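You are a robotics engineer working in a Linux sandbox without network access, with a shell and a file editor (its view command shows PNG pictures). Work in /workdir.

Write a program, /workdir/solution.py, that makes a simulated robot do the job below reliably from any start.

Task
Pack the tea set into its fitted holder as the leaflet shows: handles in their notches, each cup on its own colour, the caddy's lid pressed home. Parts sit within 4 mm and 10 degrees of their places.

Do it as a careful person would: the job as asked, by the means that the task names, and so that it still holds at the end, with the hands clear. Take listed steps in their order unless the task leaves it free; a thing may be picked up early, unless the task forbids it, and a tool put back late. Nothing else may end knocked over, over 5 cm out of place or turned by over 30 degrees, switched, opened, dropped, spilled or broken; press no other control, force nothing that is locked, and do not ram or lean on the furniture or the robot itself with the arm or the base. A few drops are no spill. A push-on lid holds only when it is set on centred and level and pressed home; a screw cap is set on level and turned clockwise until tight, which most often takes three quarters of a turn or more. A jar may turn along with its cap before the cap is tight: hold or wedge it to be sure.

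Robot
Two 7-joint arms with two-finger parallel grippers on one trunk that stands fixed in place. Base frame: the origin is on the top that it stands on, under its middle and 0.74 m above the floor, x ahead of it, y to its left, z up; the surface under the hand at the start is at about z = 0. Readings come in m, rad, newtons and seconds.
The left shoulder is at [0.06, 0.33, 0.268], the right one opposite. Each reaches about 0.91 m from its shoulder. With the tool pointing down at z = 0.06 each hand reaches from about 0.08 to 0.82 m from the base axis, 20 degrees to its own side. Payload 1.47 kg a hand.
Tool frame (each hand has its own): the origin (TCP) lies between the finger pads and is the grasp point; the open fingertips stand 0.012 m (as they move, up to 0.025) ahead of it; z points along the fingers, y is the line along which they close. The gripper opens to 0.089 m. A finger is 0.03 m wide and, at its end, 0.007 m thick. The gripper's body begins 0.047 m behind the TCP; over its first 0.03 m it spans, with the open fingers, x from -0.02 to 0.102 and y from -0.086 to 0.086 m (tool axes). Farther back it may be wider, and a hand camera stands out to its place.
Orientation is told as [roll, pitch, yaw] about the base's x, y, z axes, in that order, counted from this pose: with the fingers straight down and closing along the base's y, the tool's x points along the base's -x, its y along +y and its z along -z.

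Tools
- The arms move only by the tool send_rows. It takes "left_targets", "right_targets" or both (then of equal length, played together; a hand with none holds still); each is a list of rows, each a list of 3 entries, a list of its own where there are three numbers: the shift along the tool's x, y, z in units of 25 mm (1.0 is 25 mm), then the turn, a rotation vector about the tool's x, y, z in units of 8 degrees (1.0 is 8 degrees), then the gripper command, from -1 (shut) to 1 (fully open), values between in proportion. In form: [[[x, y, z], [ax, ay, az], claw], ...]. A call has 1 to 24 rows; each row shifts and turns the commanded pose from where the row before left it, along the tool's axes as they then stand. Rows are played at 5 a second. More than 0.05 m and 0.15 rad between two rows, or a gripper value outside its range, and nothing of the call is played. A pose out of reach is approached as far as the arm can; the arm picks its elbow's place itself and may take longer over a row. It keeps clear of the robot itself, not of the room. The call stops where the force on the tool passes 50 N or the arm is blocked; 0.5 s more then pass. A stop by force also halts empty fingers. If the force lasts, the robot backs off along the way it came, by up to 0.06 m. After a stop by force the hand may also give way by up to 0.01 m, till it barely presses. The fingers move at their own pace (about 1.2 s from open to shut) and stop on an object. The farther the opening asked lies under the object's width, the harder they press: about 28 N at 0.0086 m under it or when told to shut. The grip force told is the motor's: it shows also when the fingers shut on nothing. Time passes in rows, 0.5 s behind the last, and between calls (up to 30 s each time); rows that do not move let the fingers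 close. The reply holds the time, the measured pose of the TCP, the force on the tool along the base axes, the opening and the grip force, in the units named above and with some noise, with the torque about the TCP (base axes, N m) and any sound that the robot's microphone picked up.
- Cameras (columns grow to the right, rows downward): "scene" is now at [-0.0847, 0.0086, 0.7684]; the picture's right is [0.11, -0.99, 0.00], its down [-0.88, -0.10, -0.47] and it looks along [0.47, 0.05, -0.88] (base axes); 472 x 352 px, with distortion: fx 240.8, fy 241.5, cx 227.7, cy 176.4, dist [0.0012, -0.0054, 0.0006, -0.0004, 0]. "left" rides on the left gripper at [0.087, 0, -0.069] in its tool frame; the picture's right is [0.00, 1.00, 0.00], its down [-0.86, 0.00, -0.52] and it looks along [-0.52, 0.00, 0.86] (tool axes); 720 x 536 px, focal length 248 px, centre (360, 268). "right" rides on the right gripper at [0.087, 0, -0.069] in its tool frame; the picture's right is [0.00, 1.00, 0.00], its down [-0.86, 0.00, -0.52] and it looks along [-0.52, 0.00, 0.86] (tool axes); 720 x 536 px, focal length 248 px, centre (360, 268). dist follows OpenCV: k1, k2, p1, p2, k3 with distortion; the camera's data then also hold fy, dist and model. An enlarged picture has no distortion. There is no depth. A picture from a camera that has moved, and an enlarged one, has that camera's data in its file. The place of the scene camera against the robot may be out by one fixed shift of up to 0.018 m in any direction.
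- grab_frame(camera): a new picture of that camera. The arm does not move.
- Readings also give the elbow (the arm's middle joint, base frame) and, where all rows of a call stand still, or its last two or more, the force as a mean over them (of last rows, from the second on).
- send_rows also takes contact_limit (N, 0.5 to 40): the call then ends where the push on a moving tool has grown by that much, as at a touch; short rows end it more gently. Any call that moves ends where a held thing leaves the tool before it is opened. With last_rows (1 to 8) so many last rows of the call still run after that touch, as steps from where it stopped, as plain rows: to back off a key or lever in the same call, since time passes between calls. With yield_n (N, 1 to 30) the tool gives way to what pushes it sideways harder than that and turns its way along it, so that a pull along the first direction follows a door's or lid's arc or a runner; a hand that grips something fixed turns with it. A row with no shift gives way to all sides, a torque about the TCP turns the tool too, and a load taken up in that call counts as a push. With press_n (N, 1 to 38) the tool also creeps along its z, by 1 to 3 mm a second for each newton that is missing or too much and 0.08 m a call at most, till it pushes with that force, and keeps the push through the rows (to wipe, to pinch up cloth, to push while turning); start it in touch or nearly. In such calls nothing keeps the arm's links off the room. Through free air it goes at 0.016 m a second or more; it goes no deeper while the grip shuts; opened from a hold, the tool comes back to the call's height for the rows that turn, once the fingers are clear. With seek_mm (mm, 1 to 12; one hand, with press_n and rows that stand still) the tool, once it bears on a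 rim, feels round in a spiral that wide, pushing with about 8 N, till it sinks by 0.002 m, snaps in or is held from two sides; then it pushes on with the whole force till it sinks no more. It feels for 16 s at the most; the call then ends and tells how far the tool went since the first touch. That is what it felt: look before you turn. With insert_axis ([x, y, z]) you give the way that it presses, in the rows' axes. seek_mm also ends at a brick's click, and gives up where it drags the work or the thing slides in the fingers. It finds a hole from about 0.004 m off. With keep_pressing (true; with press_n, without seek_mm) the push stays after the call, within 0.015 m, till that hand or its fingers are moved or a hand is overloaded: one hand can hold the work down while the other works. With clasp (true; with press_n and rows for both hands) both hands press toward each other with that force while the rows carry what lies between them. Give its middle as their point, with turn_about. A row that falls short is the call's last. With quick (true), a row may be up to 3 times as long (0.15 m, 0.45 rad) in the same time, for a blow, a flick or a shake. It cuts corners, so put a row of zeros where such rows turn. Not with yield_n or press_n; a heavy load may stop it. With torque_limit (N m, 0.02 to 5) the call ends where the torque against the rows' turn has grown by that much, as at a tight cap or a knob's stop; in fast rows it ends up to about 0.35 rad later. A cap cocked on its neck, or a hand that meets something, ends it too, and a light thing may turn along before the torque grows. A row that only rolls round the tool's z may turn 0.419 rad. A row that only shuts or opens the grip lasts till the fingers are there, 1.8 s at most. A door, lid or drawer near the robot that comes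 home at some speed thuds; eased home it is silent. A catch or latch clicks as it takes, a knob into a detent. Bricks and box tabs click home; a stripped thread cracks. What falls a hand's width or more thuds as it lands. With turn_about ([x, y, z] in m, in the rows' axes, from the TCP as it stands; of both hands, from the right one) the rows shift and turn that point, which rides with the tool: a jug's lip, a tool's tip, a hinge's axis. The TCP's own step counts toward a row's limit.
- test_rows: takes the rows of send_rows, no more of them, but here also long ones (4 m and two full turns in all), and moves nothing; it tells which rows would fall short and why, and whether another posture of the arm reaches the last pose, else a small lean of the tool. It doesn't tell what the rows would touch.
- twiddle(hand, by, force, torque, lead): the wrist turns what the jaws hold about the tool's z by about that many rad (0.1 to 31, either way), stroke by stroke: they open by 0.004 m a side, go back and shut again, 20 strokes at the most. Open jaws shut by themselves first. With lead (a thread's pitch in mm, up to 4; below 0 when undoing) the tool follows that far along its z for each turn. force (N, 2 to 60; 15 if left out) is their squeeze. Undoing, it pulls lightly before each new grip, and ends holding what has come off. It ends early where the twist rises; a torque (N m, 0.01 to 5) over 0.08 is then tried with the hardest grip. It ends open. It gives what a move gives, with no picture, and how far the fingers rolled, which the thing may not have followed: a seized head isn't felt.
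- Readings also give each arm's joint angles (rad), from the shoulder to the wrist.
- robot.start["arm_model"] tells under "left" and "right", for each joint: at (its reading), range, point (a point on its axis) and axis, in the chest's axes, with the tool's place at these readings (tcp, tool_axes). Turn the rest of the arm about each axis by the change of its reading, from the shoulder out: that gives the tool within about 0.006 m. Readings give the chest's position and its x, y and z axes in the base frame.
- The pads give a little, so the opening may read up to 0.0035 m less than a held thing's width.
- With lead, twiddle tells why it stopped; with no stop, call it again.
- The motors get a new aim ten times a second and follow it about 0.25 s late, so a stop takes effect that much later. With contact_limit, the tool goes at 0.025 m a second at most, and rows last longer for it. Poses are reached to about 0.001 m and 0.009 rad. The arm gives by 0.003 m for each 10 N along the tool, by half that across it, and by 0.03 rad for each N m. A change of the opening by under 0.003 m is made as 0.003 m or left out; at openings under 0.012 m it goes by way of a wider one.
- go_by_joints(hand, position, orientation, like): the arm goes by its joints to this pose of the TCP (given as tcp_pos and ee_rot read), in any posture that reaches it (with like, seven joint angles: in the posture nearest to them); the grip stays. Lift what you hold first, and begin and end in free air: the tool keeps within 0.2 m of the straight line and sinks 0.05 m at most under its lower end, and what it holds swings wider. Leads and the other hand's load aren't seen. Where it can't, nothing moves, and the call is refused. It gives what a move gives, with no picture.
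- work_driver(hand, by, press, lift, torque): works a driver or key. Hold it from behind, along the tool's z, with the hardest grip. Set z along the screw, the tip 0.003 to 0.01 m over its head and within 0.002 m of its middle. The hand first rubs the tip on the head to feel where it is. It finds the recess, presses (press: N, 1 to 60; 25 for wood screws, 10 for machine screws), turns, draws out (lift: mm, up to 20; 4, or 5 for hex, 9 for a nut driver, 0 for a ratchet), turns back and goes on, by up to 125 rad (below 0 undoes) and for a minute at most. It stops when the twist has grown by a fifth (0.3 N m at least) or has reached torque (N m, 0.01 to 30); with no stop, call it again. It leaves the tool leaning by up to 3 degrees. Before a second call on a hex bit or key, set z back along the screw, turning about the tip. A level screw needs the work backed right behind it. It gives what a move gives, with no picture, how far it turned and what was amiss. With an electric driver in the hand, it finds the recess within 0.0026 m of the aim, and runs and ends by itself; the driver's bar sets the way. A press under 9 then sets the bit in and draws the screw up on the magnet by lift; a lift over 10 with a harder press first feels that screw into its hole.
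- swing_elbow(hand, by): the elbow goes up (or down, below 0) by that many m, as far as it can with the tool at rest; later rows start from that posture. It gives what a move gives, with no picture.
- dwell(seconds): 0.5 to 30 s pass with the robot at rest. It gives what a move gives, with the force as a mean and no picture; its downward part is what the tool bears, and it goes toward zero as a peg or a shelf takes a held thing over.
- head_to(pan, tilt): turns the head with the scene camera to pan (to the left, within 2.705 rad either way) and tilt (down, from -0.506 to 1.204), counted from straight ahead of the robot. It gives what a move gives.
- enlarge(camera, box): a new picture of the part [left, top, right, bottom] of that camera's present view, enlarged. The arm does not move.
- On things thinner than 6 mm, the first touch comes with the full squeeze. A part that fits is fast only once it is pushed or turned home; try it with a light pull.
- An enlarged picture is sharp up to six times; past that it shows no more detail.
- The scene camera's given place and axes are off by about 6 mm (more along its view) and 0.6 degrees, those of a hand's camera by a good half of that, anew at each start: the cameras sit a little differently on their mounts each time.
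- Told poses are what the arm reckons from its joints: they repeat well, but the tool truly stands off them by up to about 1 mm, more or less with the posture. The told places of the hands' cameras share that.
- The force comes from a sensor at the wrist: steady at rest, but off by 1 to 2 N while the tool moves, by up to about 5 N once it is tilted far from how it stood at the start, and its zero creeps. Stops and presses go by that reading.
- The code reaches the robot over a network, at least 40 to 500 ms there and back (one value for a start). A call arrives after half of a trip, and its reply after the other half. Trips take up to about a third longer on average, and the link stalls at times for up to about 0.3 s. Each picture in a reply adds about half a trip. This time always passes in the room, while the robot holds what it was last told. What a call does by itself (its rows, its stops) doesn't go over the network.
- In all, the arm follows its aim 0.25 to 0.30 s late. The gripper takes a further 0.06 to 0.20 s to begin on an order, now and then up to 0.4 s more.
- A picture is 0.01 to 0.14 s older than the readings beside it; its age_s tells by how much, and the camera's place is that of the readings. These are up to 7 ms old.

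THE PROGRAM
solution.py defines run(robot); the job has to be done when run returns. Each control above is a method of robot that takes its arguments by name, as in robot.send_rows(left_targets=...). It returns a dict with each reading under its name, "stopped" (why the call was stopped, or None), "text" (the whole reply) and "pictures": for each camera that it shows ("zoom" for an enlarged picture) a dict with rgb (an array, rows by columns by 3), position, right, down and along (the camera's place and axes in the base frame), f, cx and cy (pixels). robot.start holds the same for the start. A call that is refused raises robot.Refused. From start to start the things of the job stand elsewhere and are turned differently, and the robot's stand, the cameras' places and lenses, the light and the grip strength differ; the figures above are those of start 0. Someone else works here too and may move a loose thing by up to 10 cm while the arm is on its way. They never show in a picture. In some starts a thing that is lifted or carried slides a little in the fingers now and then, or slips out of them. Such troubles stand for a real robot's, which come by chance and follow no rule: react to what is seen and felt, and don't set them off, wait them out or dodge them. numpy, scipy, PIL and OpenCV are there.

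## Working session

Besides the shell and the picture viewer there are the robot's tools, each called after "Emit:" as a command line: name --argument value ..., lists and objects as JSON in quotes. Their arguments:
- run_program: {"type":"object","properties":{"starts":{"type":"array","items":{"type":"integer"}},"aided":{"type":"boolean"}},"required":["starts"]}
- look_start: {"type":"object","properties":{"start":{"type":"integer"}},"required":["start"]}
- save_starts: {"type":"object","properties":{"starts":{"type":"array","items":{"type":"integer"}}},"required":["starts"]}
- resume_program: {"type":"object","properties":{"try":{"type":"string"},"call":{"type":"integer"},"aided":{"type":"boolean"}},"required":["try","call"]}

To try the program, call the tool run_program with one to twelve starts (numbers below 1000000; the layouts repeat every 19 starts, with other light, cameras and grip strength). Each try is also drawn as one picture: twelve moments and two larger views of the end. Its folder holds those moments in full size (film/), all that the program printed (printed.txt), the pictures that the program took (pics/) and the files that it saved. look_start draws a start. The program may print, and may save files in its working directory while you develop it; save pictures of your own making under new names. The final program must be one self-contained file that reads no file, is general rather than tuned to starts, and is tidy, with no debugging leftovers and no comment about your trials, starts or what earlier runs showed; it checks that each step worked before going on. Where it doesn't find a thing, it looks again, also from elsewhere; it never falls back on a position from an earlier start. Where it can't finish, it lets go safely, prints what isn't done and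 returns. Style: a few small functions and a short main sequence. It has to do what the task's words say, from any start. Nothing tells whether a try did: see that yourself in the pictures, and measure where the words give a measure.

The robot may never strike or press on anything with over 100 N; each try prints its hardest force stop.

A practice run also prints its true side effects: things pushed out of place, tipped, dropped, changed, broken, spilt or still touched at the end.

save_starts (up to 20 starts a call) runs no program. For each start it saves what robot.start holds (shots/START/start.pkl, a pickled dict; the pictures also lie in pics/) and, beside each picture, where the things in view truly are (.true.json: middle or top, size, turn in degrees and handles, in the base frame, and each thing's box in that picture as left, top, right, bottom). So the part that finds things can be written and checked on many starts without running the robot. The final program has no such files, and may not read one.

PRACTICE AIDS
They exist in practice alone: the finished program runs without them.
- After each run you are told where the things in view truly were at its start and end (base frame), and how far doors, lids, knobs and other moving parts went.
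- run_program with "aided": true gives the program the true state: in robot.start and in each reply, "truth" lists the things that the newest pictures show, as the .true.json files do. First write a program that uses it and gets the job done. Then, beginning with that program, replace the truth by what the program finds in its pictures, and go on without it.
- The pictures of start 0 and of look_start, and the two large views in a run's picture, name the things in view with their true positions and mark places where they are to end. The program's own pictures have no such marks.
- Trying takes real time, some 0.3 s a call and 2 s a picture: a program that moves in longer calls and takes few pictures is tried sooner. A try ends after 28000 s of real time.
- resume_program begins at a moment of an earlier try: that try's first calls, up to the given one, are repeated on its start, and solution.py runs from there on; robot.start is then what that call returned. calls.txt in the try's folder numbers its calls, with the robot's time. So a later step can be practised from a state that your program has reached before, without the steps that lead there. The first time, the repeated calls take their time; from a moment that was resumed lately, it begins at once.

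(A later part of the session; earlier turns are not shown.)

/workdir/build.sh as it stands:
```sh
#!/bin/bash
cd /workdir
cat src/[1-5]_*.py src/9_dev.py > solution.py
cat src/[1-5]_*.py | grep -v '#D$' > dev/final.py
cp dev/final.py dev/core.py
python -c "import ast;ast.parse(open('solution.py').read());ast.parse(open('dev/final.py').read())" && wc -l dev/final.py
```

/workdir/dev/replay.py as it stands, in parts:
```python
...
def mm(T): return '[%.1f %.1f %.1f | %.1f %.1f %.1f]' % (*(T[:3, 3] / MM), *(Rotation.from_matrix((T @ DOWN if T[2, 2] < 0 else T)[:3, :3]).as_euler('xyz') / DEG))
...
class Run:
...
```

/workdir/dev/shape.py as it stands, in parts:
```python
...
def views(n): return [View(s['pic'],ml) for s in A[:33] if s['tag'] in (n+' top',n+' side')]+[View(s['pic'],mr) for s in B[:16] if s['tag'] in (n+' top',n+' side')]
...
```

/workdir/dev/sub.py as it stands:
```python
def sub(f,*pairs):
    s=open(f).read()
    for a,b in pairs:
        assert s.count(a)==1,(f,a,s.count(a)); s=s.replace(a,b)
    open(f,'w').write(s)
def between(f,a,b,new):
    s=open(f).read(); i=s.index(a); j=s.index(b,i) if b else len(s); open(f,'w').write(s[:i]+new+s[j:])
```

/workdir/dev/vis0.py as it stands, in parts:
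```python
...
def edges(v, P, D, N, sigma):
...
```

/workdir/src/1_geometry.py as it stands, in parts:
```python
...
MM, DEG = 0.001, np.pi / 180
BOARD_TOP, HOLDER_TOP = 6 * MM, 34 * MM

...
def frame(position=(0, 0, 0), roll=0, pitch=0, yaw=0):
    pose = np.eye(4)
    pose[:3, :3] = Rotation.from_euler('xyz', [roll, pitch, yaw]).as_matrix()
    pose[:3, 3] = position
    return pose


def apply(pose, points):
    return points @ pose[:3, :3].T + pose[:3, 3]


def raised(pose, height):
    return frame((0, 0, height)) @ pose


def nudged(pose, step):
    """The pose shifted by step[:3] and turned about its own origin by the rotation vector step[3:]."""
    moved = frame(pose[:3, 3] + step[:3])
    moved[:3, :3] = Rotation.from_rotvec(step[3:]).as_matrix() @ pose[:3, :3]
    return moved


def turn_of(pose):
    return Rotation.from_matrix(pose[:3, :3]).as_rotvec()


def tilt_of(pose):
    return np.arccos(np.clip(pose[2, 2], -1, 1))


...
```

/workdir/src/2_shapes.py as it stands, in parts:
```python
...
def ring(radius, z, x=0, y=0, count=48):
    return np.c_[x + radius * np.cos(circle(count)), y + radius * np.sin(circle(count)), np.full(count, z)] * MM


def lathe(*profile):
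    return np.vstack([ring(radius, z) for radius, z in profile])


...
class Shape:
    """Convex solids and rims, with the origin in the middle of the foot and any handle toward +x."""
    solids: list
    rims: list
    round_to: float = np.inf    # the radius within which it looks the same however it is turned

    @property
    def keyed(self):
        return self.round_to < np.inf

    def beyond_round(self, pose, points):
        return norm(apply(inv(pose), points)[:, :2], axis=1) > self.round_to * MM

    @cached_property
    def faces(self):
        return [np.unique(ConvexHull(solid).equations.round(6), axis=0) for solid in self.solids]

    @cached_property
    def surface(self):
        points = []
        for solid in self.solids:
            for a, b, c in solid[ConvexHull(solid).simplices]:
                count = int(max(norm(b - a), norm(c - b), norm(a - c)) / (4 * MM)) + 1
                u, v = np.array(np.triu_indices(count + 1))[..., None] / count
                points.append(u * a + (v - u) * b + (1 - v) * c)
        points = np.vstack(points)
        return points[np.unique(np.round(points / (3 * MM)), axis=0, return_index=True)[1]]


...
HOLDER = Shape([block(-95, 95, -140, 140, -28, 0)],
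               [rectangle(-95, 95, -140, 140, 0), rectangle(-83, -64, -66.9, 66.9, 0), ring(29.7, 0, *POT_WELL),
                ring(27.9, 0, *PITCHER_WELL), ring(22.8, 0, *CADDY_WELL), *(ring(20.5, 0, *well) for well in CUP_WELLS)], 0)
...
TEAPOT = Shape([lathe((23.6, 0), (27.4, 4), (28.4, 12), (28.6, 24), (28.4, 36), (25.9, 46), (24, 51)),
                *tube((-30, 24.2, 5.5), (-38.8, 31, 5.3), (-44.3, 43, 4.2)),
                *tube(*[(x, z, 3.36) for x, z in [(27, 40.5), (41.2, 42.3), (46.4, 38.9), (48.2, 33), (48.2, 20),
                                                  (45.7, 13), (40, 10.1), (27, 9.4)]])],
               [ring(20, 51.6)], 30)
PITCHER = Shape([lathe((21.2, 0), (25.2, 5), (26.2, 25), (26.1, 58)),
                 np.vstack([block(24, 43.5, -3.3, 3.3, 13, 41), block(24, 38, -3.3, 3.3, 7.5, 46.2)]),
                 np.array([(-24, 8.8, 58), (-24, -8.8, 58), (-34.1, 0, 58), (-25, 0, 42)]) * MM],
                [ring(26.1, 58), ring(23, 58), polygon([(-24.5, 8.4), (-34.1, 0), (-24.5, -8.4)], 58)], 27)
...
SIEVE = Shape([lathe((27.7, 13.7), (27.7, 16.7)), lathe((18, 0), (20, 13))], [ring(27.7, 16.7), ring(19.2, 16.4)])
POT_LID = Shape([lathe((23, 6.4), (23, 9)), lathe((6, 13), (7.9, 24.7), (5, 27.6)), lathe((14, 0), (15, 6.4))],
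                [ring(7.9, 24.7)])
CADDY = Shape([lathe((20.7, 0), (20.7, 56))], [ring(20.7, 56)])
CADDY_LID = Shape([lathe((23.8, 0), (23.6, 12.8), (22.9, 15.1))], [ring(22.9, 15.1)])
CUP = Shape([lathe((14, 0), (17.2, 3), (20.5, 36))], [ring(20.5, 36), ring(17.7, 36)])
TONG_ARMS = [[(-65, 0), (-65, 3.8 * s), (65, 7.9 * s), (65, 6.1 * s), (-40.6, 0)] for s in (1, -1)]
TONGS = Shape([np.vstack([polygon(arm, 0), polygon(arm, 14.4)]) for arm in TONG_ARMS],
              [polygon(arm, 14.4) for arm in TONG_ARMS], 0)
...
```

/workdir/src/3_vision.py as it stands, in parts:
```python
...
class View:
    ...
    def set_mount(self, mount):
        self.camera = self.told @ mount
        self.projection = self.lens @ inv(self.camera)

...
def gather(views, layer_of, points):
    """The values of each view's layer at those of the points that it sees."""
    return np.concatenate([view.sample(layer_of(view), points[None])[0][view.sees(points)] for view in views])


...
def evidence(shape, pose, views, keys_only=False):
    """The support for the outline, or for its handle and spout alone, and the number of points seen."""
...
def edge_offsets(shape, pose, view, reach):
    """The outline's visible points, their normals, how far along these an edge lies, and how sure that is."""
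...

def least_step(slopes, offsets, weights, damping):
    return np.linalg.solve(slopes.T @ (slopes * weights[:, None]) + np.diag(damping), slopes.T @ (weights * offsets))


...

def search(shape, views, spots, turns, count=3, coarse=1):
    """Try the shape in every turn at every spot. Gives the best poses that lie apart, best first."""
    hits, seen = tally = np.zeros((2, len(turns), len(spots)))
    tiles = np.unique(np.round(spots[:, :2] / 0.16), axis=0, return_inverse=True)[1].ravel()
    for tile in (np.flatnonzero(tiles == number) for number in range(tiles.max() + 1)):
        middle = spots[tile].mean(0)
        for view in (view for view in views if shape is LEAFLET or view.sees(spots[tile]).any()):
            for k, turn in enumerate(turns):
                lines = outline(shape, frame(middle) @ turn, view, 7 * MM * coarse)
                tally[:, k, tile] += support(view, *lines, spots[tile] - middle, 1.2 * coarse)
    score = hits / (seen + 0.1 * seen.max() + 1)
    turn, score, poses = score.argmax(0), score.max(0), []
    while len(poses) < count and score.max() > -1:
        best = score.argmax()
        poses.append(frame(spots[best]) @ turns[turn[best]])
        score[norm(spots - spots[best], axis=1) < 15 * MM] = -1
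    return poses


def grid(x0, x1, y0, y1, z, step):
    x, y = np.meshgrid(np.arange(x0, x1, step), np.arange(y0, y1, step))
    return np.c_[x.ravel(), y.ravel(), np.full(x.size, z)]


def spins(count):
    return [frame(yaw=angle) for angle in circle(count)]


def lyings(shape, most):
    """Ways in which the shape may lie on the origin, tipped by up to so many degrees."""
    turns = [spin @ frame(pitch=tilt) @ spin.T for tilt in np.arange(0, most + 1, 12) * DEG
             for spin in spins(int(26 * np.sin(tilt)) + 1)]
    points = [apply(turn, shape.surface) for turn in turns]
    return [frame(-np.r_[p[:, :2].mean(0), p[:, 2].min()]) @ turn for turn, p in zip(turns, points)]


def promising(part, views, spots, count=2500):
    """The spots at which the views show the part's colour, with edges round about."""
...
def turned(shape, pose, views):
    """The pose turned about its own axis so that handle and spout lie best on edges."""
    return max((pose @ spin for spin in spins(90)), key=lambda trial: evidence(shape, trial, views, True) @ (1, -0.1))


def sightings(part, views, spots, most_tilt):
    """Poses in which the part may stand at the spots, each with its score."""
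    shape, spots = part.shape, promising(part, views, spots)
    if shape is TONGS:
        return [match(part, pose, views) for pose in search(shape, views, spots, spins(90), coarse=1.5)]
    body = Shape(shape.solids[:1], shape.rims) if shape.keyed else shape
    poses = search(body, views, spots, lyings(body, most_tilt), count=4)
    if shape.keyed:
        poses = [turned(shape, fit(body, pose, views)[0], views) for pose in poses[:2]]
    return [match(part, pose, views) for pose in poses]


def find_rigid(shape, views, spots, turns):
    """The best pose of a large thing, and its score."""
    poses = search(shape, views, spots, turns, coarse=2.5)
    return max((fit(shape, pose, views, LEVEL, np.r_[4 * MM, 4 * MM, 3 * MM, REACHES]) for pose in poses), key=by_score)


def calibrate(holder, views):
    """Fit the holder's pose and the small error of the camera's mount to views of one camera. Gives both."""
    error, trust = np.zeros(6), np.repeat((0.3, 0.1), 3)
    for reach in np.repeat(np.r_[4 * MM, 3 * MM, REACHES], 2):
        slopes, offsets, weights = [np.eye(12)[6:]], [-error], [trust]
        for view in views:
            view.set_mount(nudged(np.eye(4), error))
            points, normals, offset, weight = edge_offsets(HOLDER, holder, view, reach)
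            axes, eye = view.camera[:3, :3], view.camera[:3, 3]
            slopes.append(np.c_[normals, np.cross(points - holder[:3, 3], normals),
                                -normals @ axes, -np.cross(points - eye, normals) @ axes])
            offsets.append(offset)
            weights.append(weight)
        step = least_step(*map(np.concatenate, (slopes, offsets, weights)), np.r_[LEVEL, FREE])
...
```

```bash
cd /workdir && cp -r src src_old && python - <<'E'
import sys; sys.path.insert(0,'dev')
from sub import *
sub('src/2_shapes.py',
('''POT_LID = Shape([lathe((23, 6.4), (23, 9)), lathe((6, 13), (7.9, 24.7), (5, 27.6)), lathe((14, 0), (15, 6.4))],
                [ring(7.9, 24.7)])
CADDY = Shape([lathe((20.7, 0), (20.7, 56))], [ring(20.7, 56)])
CADDY_LID = Shape([lathe((23.8, 0), (23.6, 12.8), (22.9, 15.1))], [ring(22.9, 15.1)])
CUP = Shape([lathe((14, 0), (17.2, 3), (20.5, 36))], [ring(20.5, 36), ring(17.7, 36)])
''','''POT_LID = Shape([lathe((23, 7.2), (23, 9.3)), lathe((6.8, 14), (7.8, 24.9), (5.1, 28)), lathe((14, 0), (15, 7.2))],
                [ring(23, 9.3), ring(7.8, 24.9), ring(5.1, 28)])
CADDY = Shape([lathe((20.7, 0), (20.7, 56))], [ring(20.7, 56), ring(19.9, 56)])
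CADDY_LID = Shape([lathe((23.8, 0), (23.7, 14), (23.1, 15.2))], [ring(23.7, 14), ring(23.1, 15.2)])
CUP = Shape([lathe((14.1, 0), (17.6, 3.8), (20.5, 35.8))], [ring(20.5, 35.8), ring(17.7, 35.8)])
'''))
sub('src/1_geometry.py',
("BOARD_TOP, HOLDER_TOP = 6 * MM, 34 * MM","TABLE_TOP, BOARD_TOP, HOLDER_TOP = 0, 6 * MM, 34 * MM"),
('''def nudged(pose, step):
    """The pose shifted by step[:3] and turned about its own origin by the rotation vector step[3:]."""
    moved = frame(pose[:3, 3] + step[:3])
    moved[:3, :3] = Rotation.from_rotvec(step[3:]).as_matrix() @ pose[:3, :3]
    return moved
''','''def nudged(pose, step, pivot=(0, 0, 0)):
    """The pose shifted by step[:3] and turned by the rotation vector step[3:] about a point of its own."""
    moved = np.eye(4)
    moved[:3, :3] = Rotation.from_rotvec(step[3:]).as_matrix() @ pose[:3, :3]
    moved[:3, 3] = apply(pose, pivot) + step[:3] - moved[:3, :3] @ pivot
    return moved
'''))
between('src/3_vision.py','def least_step','def search','''def least_step(rows, trust, gone):
    """The step that best meets the rows of slopes, offsets and weights, where trust holds back what has gone so far."""
    slopes, offsets, weights = map(np.concatenate, zip(*rows))
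    return np.linalg.solve(slopes.T @ (slopes * weights[:, None]) + np.diag(trust), slopes.T @ (weights * offsets) - trust * gone)


# How much a fit trusts the pose that it starts from: in x, y, z, and in the turns about them.
FREE = np.array([0.1, 0.1, 0.1, 1e-4, 1e-4, 1e-4])
STANDING = np.array([0.1, 0.1, 100, 1e-4, 1e-4, 1e-4])
HELD = np.array([5, 5, 5, 1e-3, 1e-3, 1e-3])
UPRIGHT = np.array([0.1, 0.1, 0.1, 1e9, 1e9, 1e-4])
LEVEL = np.array([0.1, 0.1, 1e9, 1e9, 1e9, 1e-4])
MOUNT = np.array([0.3, 0.3, 0.3, 0.1, 0.1, 0.1])
REACHES = np.array([4, 4, 3, 2.5, 2, 1.5, 1.5, 1, 1, 0.7, 0.5, 0.4, 0.4]) * MM
WIDELY, NEARBY, CLOSELY = REACHES, REACHES[3:], REACHES[7:]


def fit(shape, pose, views, trust=FREE, reaches=NEARBY):
    """Draw the pose onto the edges in the views. Gives the pose and the share of its outline that lies on edges."""
    gone = np.zeros(6)
    for reach in reaches:
        rows = []
        for view in views:
            points, normals, offsets, weights = edge_offsets(shape, pose, view, reach)
            levers, axis = np.cross(points - pose[:3, 3], normals), pose[:3, 2]
            levers -= np.outer(levers @ axis * ~shape.beyond_round(pose, points), axis)
            rows.append((np.c_[normals, levers], offsets, weights))
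        step = least_step(rows, trust, gone)
        pose, gone = nudged(pose, step), gone + step
    hits, seen = evidence(shape, pose, views)
    return pose, hits / (seen + 10)


def by_score(found):
    return found[1]


def match(part, guesses, views, trust):
    """Fit a part from each guess, with a liking for the first. Gives the best pose and a score for outline and colour."""
    fits = [fit(part.shape, guess, views, trust, reaches) for guess in guesses for reaches in (NEARBY, CLOSELY)]
    pose, score = fits[np.argmax([score + 0.02 * (k < 2) for k, (_, score) in enumerate(fits)])]
    likeness = gather(views, lambda view: view.likeness(part.tints), apply(pose, part.shape.surface))
    return pose, score * min(1, 0.2 + 1.5 * likeness.sum() / (len(likeness) + 1))


def settled(shape, pose):
    """The pose set down on the table, the board or the holder, if it is that near one of them."""
    drop = min(np.subtract((TABLE_TOP, BOARD_TOP, HOLDER_TOP), shape.lowest(pose)), key=abs)
    return raised(pose, drop) if abs(drop) < 4 * MM else pose


def match_resting(part, pose, views):
    """Match a part that rests on something near the pose, upright by preference."""
    top = (0, 0, part.height * MM)
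    tips = [np.cross(pose[:3, 2], (0, 0, 1))] * int(tilt_of(pose) < 20 * DEG) + [np.zeros(3)]
    return match(part, [settled(part.shape, nudged(pose, np.r_[0, 0, 0, tip], top)) for tip in tips], views, STANDING)


def match_held(part, pose, view, tool):
    """Match a part that was gripped in the pose, and may have slid down or swung between the fingers since."""
    grip = (0, 0, part.height * MM)
    return match(part, [nudged(pose, np.r_[0, 0, -slide * MM, swing * DEG * tool[:3, 1]], grip)
                        for slide in (0, 3, 6, 9) for swing in (0, 10, -10)], [view], HELD)


''')
between('src/3_vision.py','def sightings',None,'''def sightings(part, views, spots, most_tilt):
    """Poses in which the part may stand at the spots, each with its score."""
    shape, spots = part.shape, promising(part, views, spots)
    body = Shape(shape.solids[:1], shape.rims) if shape in (TEAPOT, PITCHER) else shape
    turns, coarse = (spins(90), 1.5) if shape is TONGS else (lyings(body, most_tilt), 1)
    poses = [fit(body, pose, views)[0] for pose in search(body, views, spots, turns, 4, coarse)]
    return [match_resting(part, pose if body is shape else turned(shape, pose, views), views) for pose in poses]


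def find_rigid(shape, views, spots, turns, trust):
    """The best pose of a large thing, and its score."""
    return max((fit(shape, pose, views, trust, WIDELY) for pose in search(shape, views, spots, turns, 3, 2.5)), key=by_score)


def calibrate(holder, mount, views):
    """Fit the holder's pose and the small error of the camera's mount to views of one camera. Gives both."""
    error = np.r_[mount[:3, 3], turn_of(mount)]
    for reach in np.repeat(NEARBY, 2):
        rows = []
        for view in views:
            view.set_mount(nudged(np.eye(4), error))
            points, normals, offsets, weights = edge_offsets(HOLDER, holder, view, reach)
            axes, eye = view.camera[:3, :3], view.camera[:3, 3]
            rows.append((np.c_[normals, np.cross(points - holder[:3, 3], normals),
                               -normals @ axes, -np.cross(points - eye, normals) @ axes], offsets, weights))
        step = least_step(rows, np.r_[LEVEL, MOUNT], np.r_[np.zeros(6), error])
        holder, error = nudged(holder, step[:6]), error + step[6:]
    return holder, nudged(np.eye(4), error)


''')
sub('src/2_shapes.py',('''    @cached_property
    def faces''','''    def lowest(self, pose):
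        return apply(pose, np.vstack(self.solids))[:, 2].min()

    @cached_property
    def faces'''))
sub('src/3_vision.py',("turns, count=3, coarse=1):","turns, count, coarse):"))
E
./build.sh; cat > dev/t_calib.py <<'E'
import sys; sys.path.insert(0,'dev')
from replay import *
cv2.setNumThreads(1)
spots, turns = grid(0.2, 0.5, -0.25, 0.25, HOLDER_TOP, 7 * MM), spins(80)
for d in sys.argv[1:]:
    R=Run(d)
    for side in R.h:
        R.h[side].mount=np.eye(4)
        ns=[n for n,v in R.V.items() if v['side']==side][:8]
        vs=[R.view(n) for n in ns]
        T=np.array(vs[4].truth['fitted tea holder']['centre'])*1e3
        (a,s),(b,_)=(find_rigid(HOLDER,[v],spots,turns,FREE) for v in vs[4:6])
        H=frame((*(a+b)[:2,3]/2,HOLDER_TOP),yaw=np.arctan2(a[1,0],a[0,0]))
        H,m=calibrate(H,inv(vs[4].told)@H@inv(a)@vs[4].camera,vs[4:6]); a=mm(H)
        H,m=calibrate(H,m,vs[4:8]); e=evidence(HOLDER,H,vs[4:8]); print(d,side[0],T[:2],a,mm(H),mm(m),'%.2f %.2f'%(s,e[0]/e[1]),flush=True)
        pickle.dump((H,m),open(R.d+f'/cal_{side}.pkl','wb'))
E
python dev/t_calib.py 010_start19 010_start20 012_start38 012_start40 > /tmp/1.txt & python dev/t_calib.py 012_start41 012_start42 012_start43 012_start45 > /tmp/2.txt; wait; cat /tmp/1.txt /tmp/2.txt
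```

```text
926 dev/final.py
010_start19 l [320.  30.] [320.3 29.6 34.0 | 0.0 -0.0 0.4] [320.3 29.7 34.0 | 0.0 -0.0 0.3] [-0.7 -3.2 -2.9 | -0.1 -0.1 0.1] 0.59 0.62
010_start19 r [320.  30.] [322.3 30.7 34.0 | 0.0 -0.0 0.0] [321.7 30.6 34.0 | 0.0 -0.0 0.7] [2.2 -2.9 -1.3 | -0.2 0.4 -0.6] 0.59 0.62
010_start20 l [320. -20.] [320.0 -19.9 34.0 | 0.0 -0.0 0.0] [319.9 -20.0 34.0 | -0.0 -0.0 -0.1] [0.8 -0.9 -3.8 | 0.2 -0.3 -0.0] 0.60 0.65
010_start20 r [320. -20.] [320.1 -19.8 34.0 | -0.0 -0.0 -0.1] [320.1 -19.9 34.0 | -0.0 -0.0 0.1] [2.3 2.1 -2.4 | 0.3 0.1 -0.3] 0.64 0.66
012_start38 l [320.  30.] [319.8 30.4 34.0 | 0.0 -0.0 -0.0] [319.8 30.5 34.0 | 0.0 -0.0 -0.2] [4.5 2.1 -3.3 | -0.2 0.0 0.1] 0.64 0.67
012_start38 r [320.  30.] [319.6 29.5 34.0 | -0.0 -0.0 0.3] [320.1 29.7 34.0 | -0.0 -0.0 -0.3] [1.1 0.2 -0.6 | -0.3 -0.1 0.6] 0.63 0.67
012_start40 l [320.  80.] [320.0 80.5 34.0 | 0.0 -0.0 0.4] [320.1 80.5 34.0 | 0.0 -0.0 0.3] [1.0 -6.0 4.5 | 0.4 0.1 0.1] 0.58 0.63
012_start40 r [320.  80.] [320.0 80.3 34.0 | 0.0 -0.0 0.1] [320.3 80.3 34.0 | 0.0 -0.0 -0.1] [2.6 -0.1 -2.8 | 0.3 0.1 0.2] 0.57 0.62
012_start41 l [320.  80.] [319.5 79.6 34.0 | 0.0 0.0 0.3] [319.9 79.7 34.0 | 0.0 0.0 -0.0] [8.6 -0.8 -2.3 | 0.1 0.2 0.4] 0.55 0.59
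012_start41 r [320.  80.] [318.9 79.6 34.0 | -0.0 0.0 0.2] [319.8 79.6 34.0 | -0.0 0.0 -0.3] [7.7 -2.2 -1.7 | -0.1 -0.1 0.3] 0.55 0.57
012_start42 l [ 320. -120.] [320.1 -119.9 34.0 | -0.0 -0.0 -0.1] [320.1 -119.9 34.0 | -0.0 -0.0 -0.0] [2.3 0.7 -5.8 | -0.1 -0.2 -0.2] 0.65 0.64
012_start42 r [ 320. -120.] [319.6 -120.2 34.0 | -0.0 -0.0 -0.3] [320.1 -120.2 34.0 | -0.0 -0.0 -0.1] [-0.1 -0.9 2.3 | -0.2 0.1 -0.3] 0.59 0.59
012_start43 l [320. -20.] [320.3 -20.4 34.0 | 0.0 -0.0 0.1] [320.0 -20.3 34.0 | 0.0 -0.0 -0.3] [2.4 -1.6 -11.3 | -0.3 -0.1 0.3] 0.56 0.60
012_start43 r [320. -20.] [320.9 -19.4 34.0 | 0.0 -0.0 -0.1] [320.9 -19.4 34.0 | 0.0 -0.0 -0.1] [-2.8 -2.0 -0.2 | 0.2 -0.2 0.0] 0.57 0.60
012_start45 l [320.  80.] [319.0 79.3 34.0 | 0.0 -0.0 0.3] [319.8 79.6 34.0 | 0.0 0.0 -0.4] [4.1 -0.8 1.2 | 0.1 -0.4 0.6] 0.60 0.64
012_start45 r [320.  80.] [319.0 79.8 34.0 | 0.0 0.0 0.2] [319.7 79.8 34.0 | 0.0 0.0 -0.2] [2.9 -2.4 1.8 | 0.1 -0.2 0.4] 0.58 0.63
```

```bash
cd /workdir && wc -l src/*.py && cat src/1_geometry.py src/2_shapes.py
```

```text
   67 src/1_geometry.py
  126 src/2_shapes.py
  291 src/3_vision.py
  138 src/4_hand.py
  319 src/5_job.py
   26 src/9_dev.py
  967 total
"""Pack the tea set into its fitted holder.

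The hand cameras find the things by matching their outlines to the edges in the pictures. Each part is then
gripped where fingers and arm have room, measured again in the hand and lowered into its seat, in the leaflet's
order. Lengths are in metres, except in the tables of shapes, which are in millimetres.
"""
from copy import copy
from dataclasses import dataclass
from functools import cached_property

import cv2
import numpy as np
from numpy.linalg import inv, norm
from scipy.ndimage import maximum_filter1d
from scipy.optimize import linear_sum_assignment
from scipy.spatial import ConvexHull
from scipy.spatial.transform import Rotation

MM, DEG = 0.001, np.pi / 180
TABLE_TOP, BOARD_TOP, HOLDER_TOP = 0, 6 * MM, 34 * MM


# ---------------------------------------------------------------- poses

def frame(position=(0, 0, 0), roll=0, pitch=0, yaw=0):
    pose = np.eye(4)
    pose[:3, :3] = Rotation.from_euler('xyz', [roll, pitch, yaw]).as_matrix()
    pose[:3, 3] = position
    return pose


def apply(pose, points):
    return points @ pose[:3, :3].T + pose[:3, 3]


def raised(pose, height):
    return frame((0, 0, height)) @ pose


def nudged(pose, step, pivot=(0, 0, 0)):
    """The pose shifted by step[:3] and turned by the rotation vector step[3:] about a point of its own."""
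    moved = np.eye(4)
    moved[:3, :3] = Rotation.from_rotvec(step[3:]).as_matrix() @ pose[:3, :3]
    moved[:3, 3] = apply(pose, pivot) + step[:3] - moved[:3, :3] @ pivot
    return moved


def turn_of(pose):
    return Rotation.from_matrix(pose[:3, :3]).as_rotvec()


def tilt_of(pose):
    return np.arccos(np.clip(pose[2, 2], -1, 1))


def apart(a, b):
    return norm(a[:3, 3] - b[:3, 3])


def unit(vectors):
    return vectors / norm(vectors, axis=-1, keepdims=True)


def circle(count):
    return np.arange(count) * 2 * np.pi / count


# ---------------------------------------------------------------- shapes

def ring(radius, z, x=0, y=0, count=48):
    return np.c_[x + radius * np.cos(circle(count)), y + radius * np.sin(circle(count)), np.full(count, z)] * MM


def lathe(*profile):
    return np.vstack([ring(radius, z) for radius, z in profile])


def polygon(corners, z):
    return np.array([(x, y, z) for x, y in corners]) * MM


def rectangle(x0, x1, y0, y1, z):
    return polygon([(x0, y0), (x1, y0), (x1, y1), (x0, y1)], z)


def block(x0, x1, y0, y1, z0, z1):
    return np.vstack([rectangle(x0, x1, y0, y1, z0), rectangle(x0, x1, y0, y1, z1)])


def tube(*knots):
    ball = np.vstack([ring(np.cos(b), np.sin(b), count=12) for b in np.linspace(-1.3, 1.3, 7)])
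    balls = [ball * radius + np.array([x, 0, z]) * MM for x, z, radius in knots]
    return [np.vstack(pair) for pair in zip(balls, balls[1:])]


@dataclass(eq=False)
class Shape:
    """Convex solids and rims, with the origin in the middle of the foot and any handle toward +x."""
    solids: list
    rims: list
    round_to: float = np.inf    # the radius within which it looks the same however it is turned

    @property
    def keyed(self):
        return self.round_to < np.inf

    def beyond_round(self, pose, points):
        return norm(apply(inv(pose), points)[:, :2], axis=1) > self.round_to * MM

    def lowest(self, pose):
        return apply(pose, np.vstack(self.solids))[:, 2].min()

    @cached_property
    def faces(self):
        return [np.unique(ConvexHull(solid).equations.round(6), axis=0) for solid in self.solids]

    @cached_property
    def surface(self):
        points = []
        for solid in self.solids:
            for a, b, c in solid[ConvexHull(solid).simplices]:
                count = int(max(norm(b - a), norm(c - b), norm(a - c)) / (4 * MM)) + 1
                u, v = np.array(np.triu_indices(count + 1))[..., None] / count
                points.append(u * a + (v - u) * b + (1 - v) * c)
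        points = np.vstack(points)
        return points[np.unique(np.round(points / (3 * MM)), axis=0, return_index=True)[1]]


POT_WELL, PITCHER_WELL, CADDY_WELL = (47.9, 81.4), (47.9, -22), (47.9, -103)
CUP_WELLS = [(-26, y) for y in (96, 32, -32, -96)]
HOLDER = Shape([block(-95, 95, -140, 140, -28, 0)],
               [rectangle(-95, 95, -140, 140, 0), rectangle(-83, -64, -66.9, 66.9, 0), ring(29.7, 0, *POT_WELL),
                ring(27.9, 0, *PITCHER_WELL), ring(22.8, 0, *CADDY_WELL), *(ring(20.5, 0, *well) for well in CUP_WELLS)], 0)
LEAFLET = Shape([apply(frame(pitch=-62 * DEG), block(0, 298, -210, 210, 0, 2))], [], 0)
TEAPOT = Shape([lathe((23.6, 0), (27.4, 4), (28.4, 12), (28.6, 24), (28.4, 36), (25.9, 46), (24, 51)),
                *tube((-30, 24.2, 5.5), (-38.8, 31, 5.3), (-44.3, 43, 4.2)),
                *tube(*[(x, z, 3.36) for x, z in [(27, 40.5), (41.2, 42.3), (46.4, 38.9), (48.2, 33), (48.2, 20),
                                                  (45.7, 13), (40, 10.1), (27, 9.4)]])],
               [ring(20, 51.6)], 30)
PITCHER = Shape([lathe((21.2, 0), (25.2, 5), (26.2, 25), (26.1, 58)),
                 np.vstack([block(24, 43.5, -3.3, 3.3, 13, 41), block(24, 38, -3.3, 3.3, 7.5, 46.2)]),
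                 np.array([(-24, 8.8, 58), (-24, -8.8, 58), (-34.1, 0, 58), (-25, 0, 42)]) * MM],
                [ring(26.1, 58), ring(23, 58), polygon([(-24.5, 8.4), (-34.1, 0), (-24.5, -8.4)], 58)], 27)
INFUSER = Shape([lathe((24.1, 31.6), (24.1, 34.9)), lathe((16.4, 0), (18.3, 31))], [ring(24.1, 34.9), ring(16.7, 34.5)])
SIEVE = Shape([lathe((27.7, 13.7), (27.7, 16.7)), lathe((18, 0), (20, 13))], [ring(27.7, 16.7), ring(19.2, 16.4)])
POT_LID = Shape([lathe((23, 7.2), (23, 9.3)), lathe((6.8, 14), (7.8, 24.9), (5.1, 28)), lathe((14, 0), (15, 7.2))],
                [ring(23, 9.3), ring(7.8, 24.9), ring(5.1, 28)])
CADDY = Shape([lathe((20.7, 0), (20.7, 56))], [ring(20.7, 56), ring(19.9, 56)])
CADDY_LID = Shape([lathe((23.8, 0), (23.7, 14), (23.1, 15.2))], [ring(23.7, 14), ring(23.1, 15.2)])
CUP = Shape([lathe((14.1, 0), (17.6, 3.8), (20.5, 35.8))], [ring(20.5, 35.8), ring(17.7, 35.8)])
TONG_ARMS = [[(-65, 0), (-65, 3.8 * s), (65, 7.9 * s), (65, 6.1 * s), (-40.6, 0)] for s in (1, -1)]
TONGS = Shape([np.vstack([polygon(arm, 0), polygon(arm, 14.4)]) for arm in TONG_ARMS],
              [polygon(arm, 14.4) for arm in TONG_ARMS], 0)

# Tints: the logarithms of red, green and blue, less their mean and less the board's tint.
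CLAY = ((0.25, -0.12, -0.13), (0.1, -0.12, 0.02))
RED_AND_TEA = ((0.55, -0.22, -0.33), (-0.19, 0.04, 0.14))
STEEL, WHITE = ((-0.2, -0.04, 0.24),), ((-0.19, -0.02, 0.21),)
GOLD, BAMBOO = ((0.23, 0.19, -0.42),), ((0.05, 0.04, -0.09),)
CUP_TINTS = {'white': WHITE, 'green': ((-0.36, 0.13, 0.23),), 'blue': ((-0.42, -0.1, 0.52), (-0.8, -0.09, 0.89)),
             'yellow': ((0.21, 0.16, -0.38), (0.5, 0.38, -0.88))}


@dataclass(eq=False)
class Part:
    name: str
    shape: Shape
    tints: tuple
    width: float            # between the finger pads
    height: float           # of the grip over the foot
    depth: float            # of the fingertips past the grip
    sunk: float             # of the foot under the top of what it sits in
    gap: float = 0          # over the seat at release, where the fingertips would meet the seat's rim
    well: tuple = (0, 0)    # the seat's place on the holder
    base: 'Part' = None     # the part that it sits in, if not the holder
    pose: np.ndarray = None
    packed: bool = False


def tea_set():
    """The parts, in the leaflet's order."""
    teapot = Part('teapot', TEAPOT, CLAY, 57, 30, 10, 14, well=POT_WELL)
    pitcher = Part('pitcher', PITCHER, WHITE, 52.4, 42, 14, 14, well=PITCHER_WELL)
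    infuser = Part('infuser', INFUSER, STEEL, 48.2, 33.2, 4.5, 31.6, gap=3, base=teapot)
    sieve = Part('sieve', SIEVE, STEEL, 55.4, 15.2, 4.5, 13.7, gap=2, base=pitcher)
    pot_lid = Part('teapot lid', POT_LID, CLAY, 15.8, 24.5, 7, 7, base=infuser)
    caddy = Part('caddy', CADDY, RED_AND_TEA, 41.4, 44, 14, 14, well=CADDY_WELL)
    caddy_lid = Part('caddy lid', CADDY_LID, GOLD, 47.4, 11.5, 5, 9.5, base=caddy)
    cups = [Part(colour + ' cup', CUP, tints, 40.6, 34, 12, 14) for colour, tints in CUP_TINTS.items()]
    tongs = Part('tongs', TONGS, BAMBOO, 12.6, 12.5, 4, 5.5, well=(-73.5, 0))
    return [teapot, pitcher, infuser, sieve, pot_lid, caddy, caddy_lid, *cups, tongs]
```

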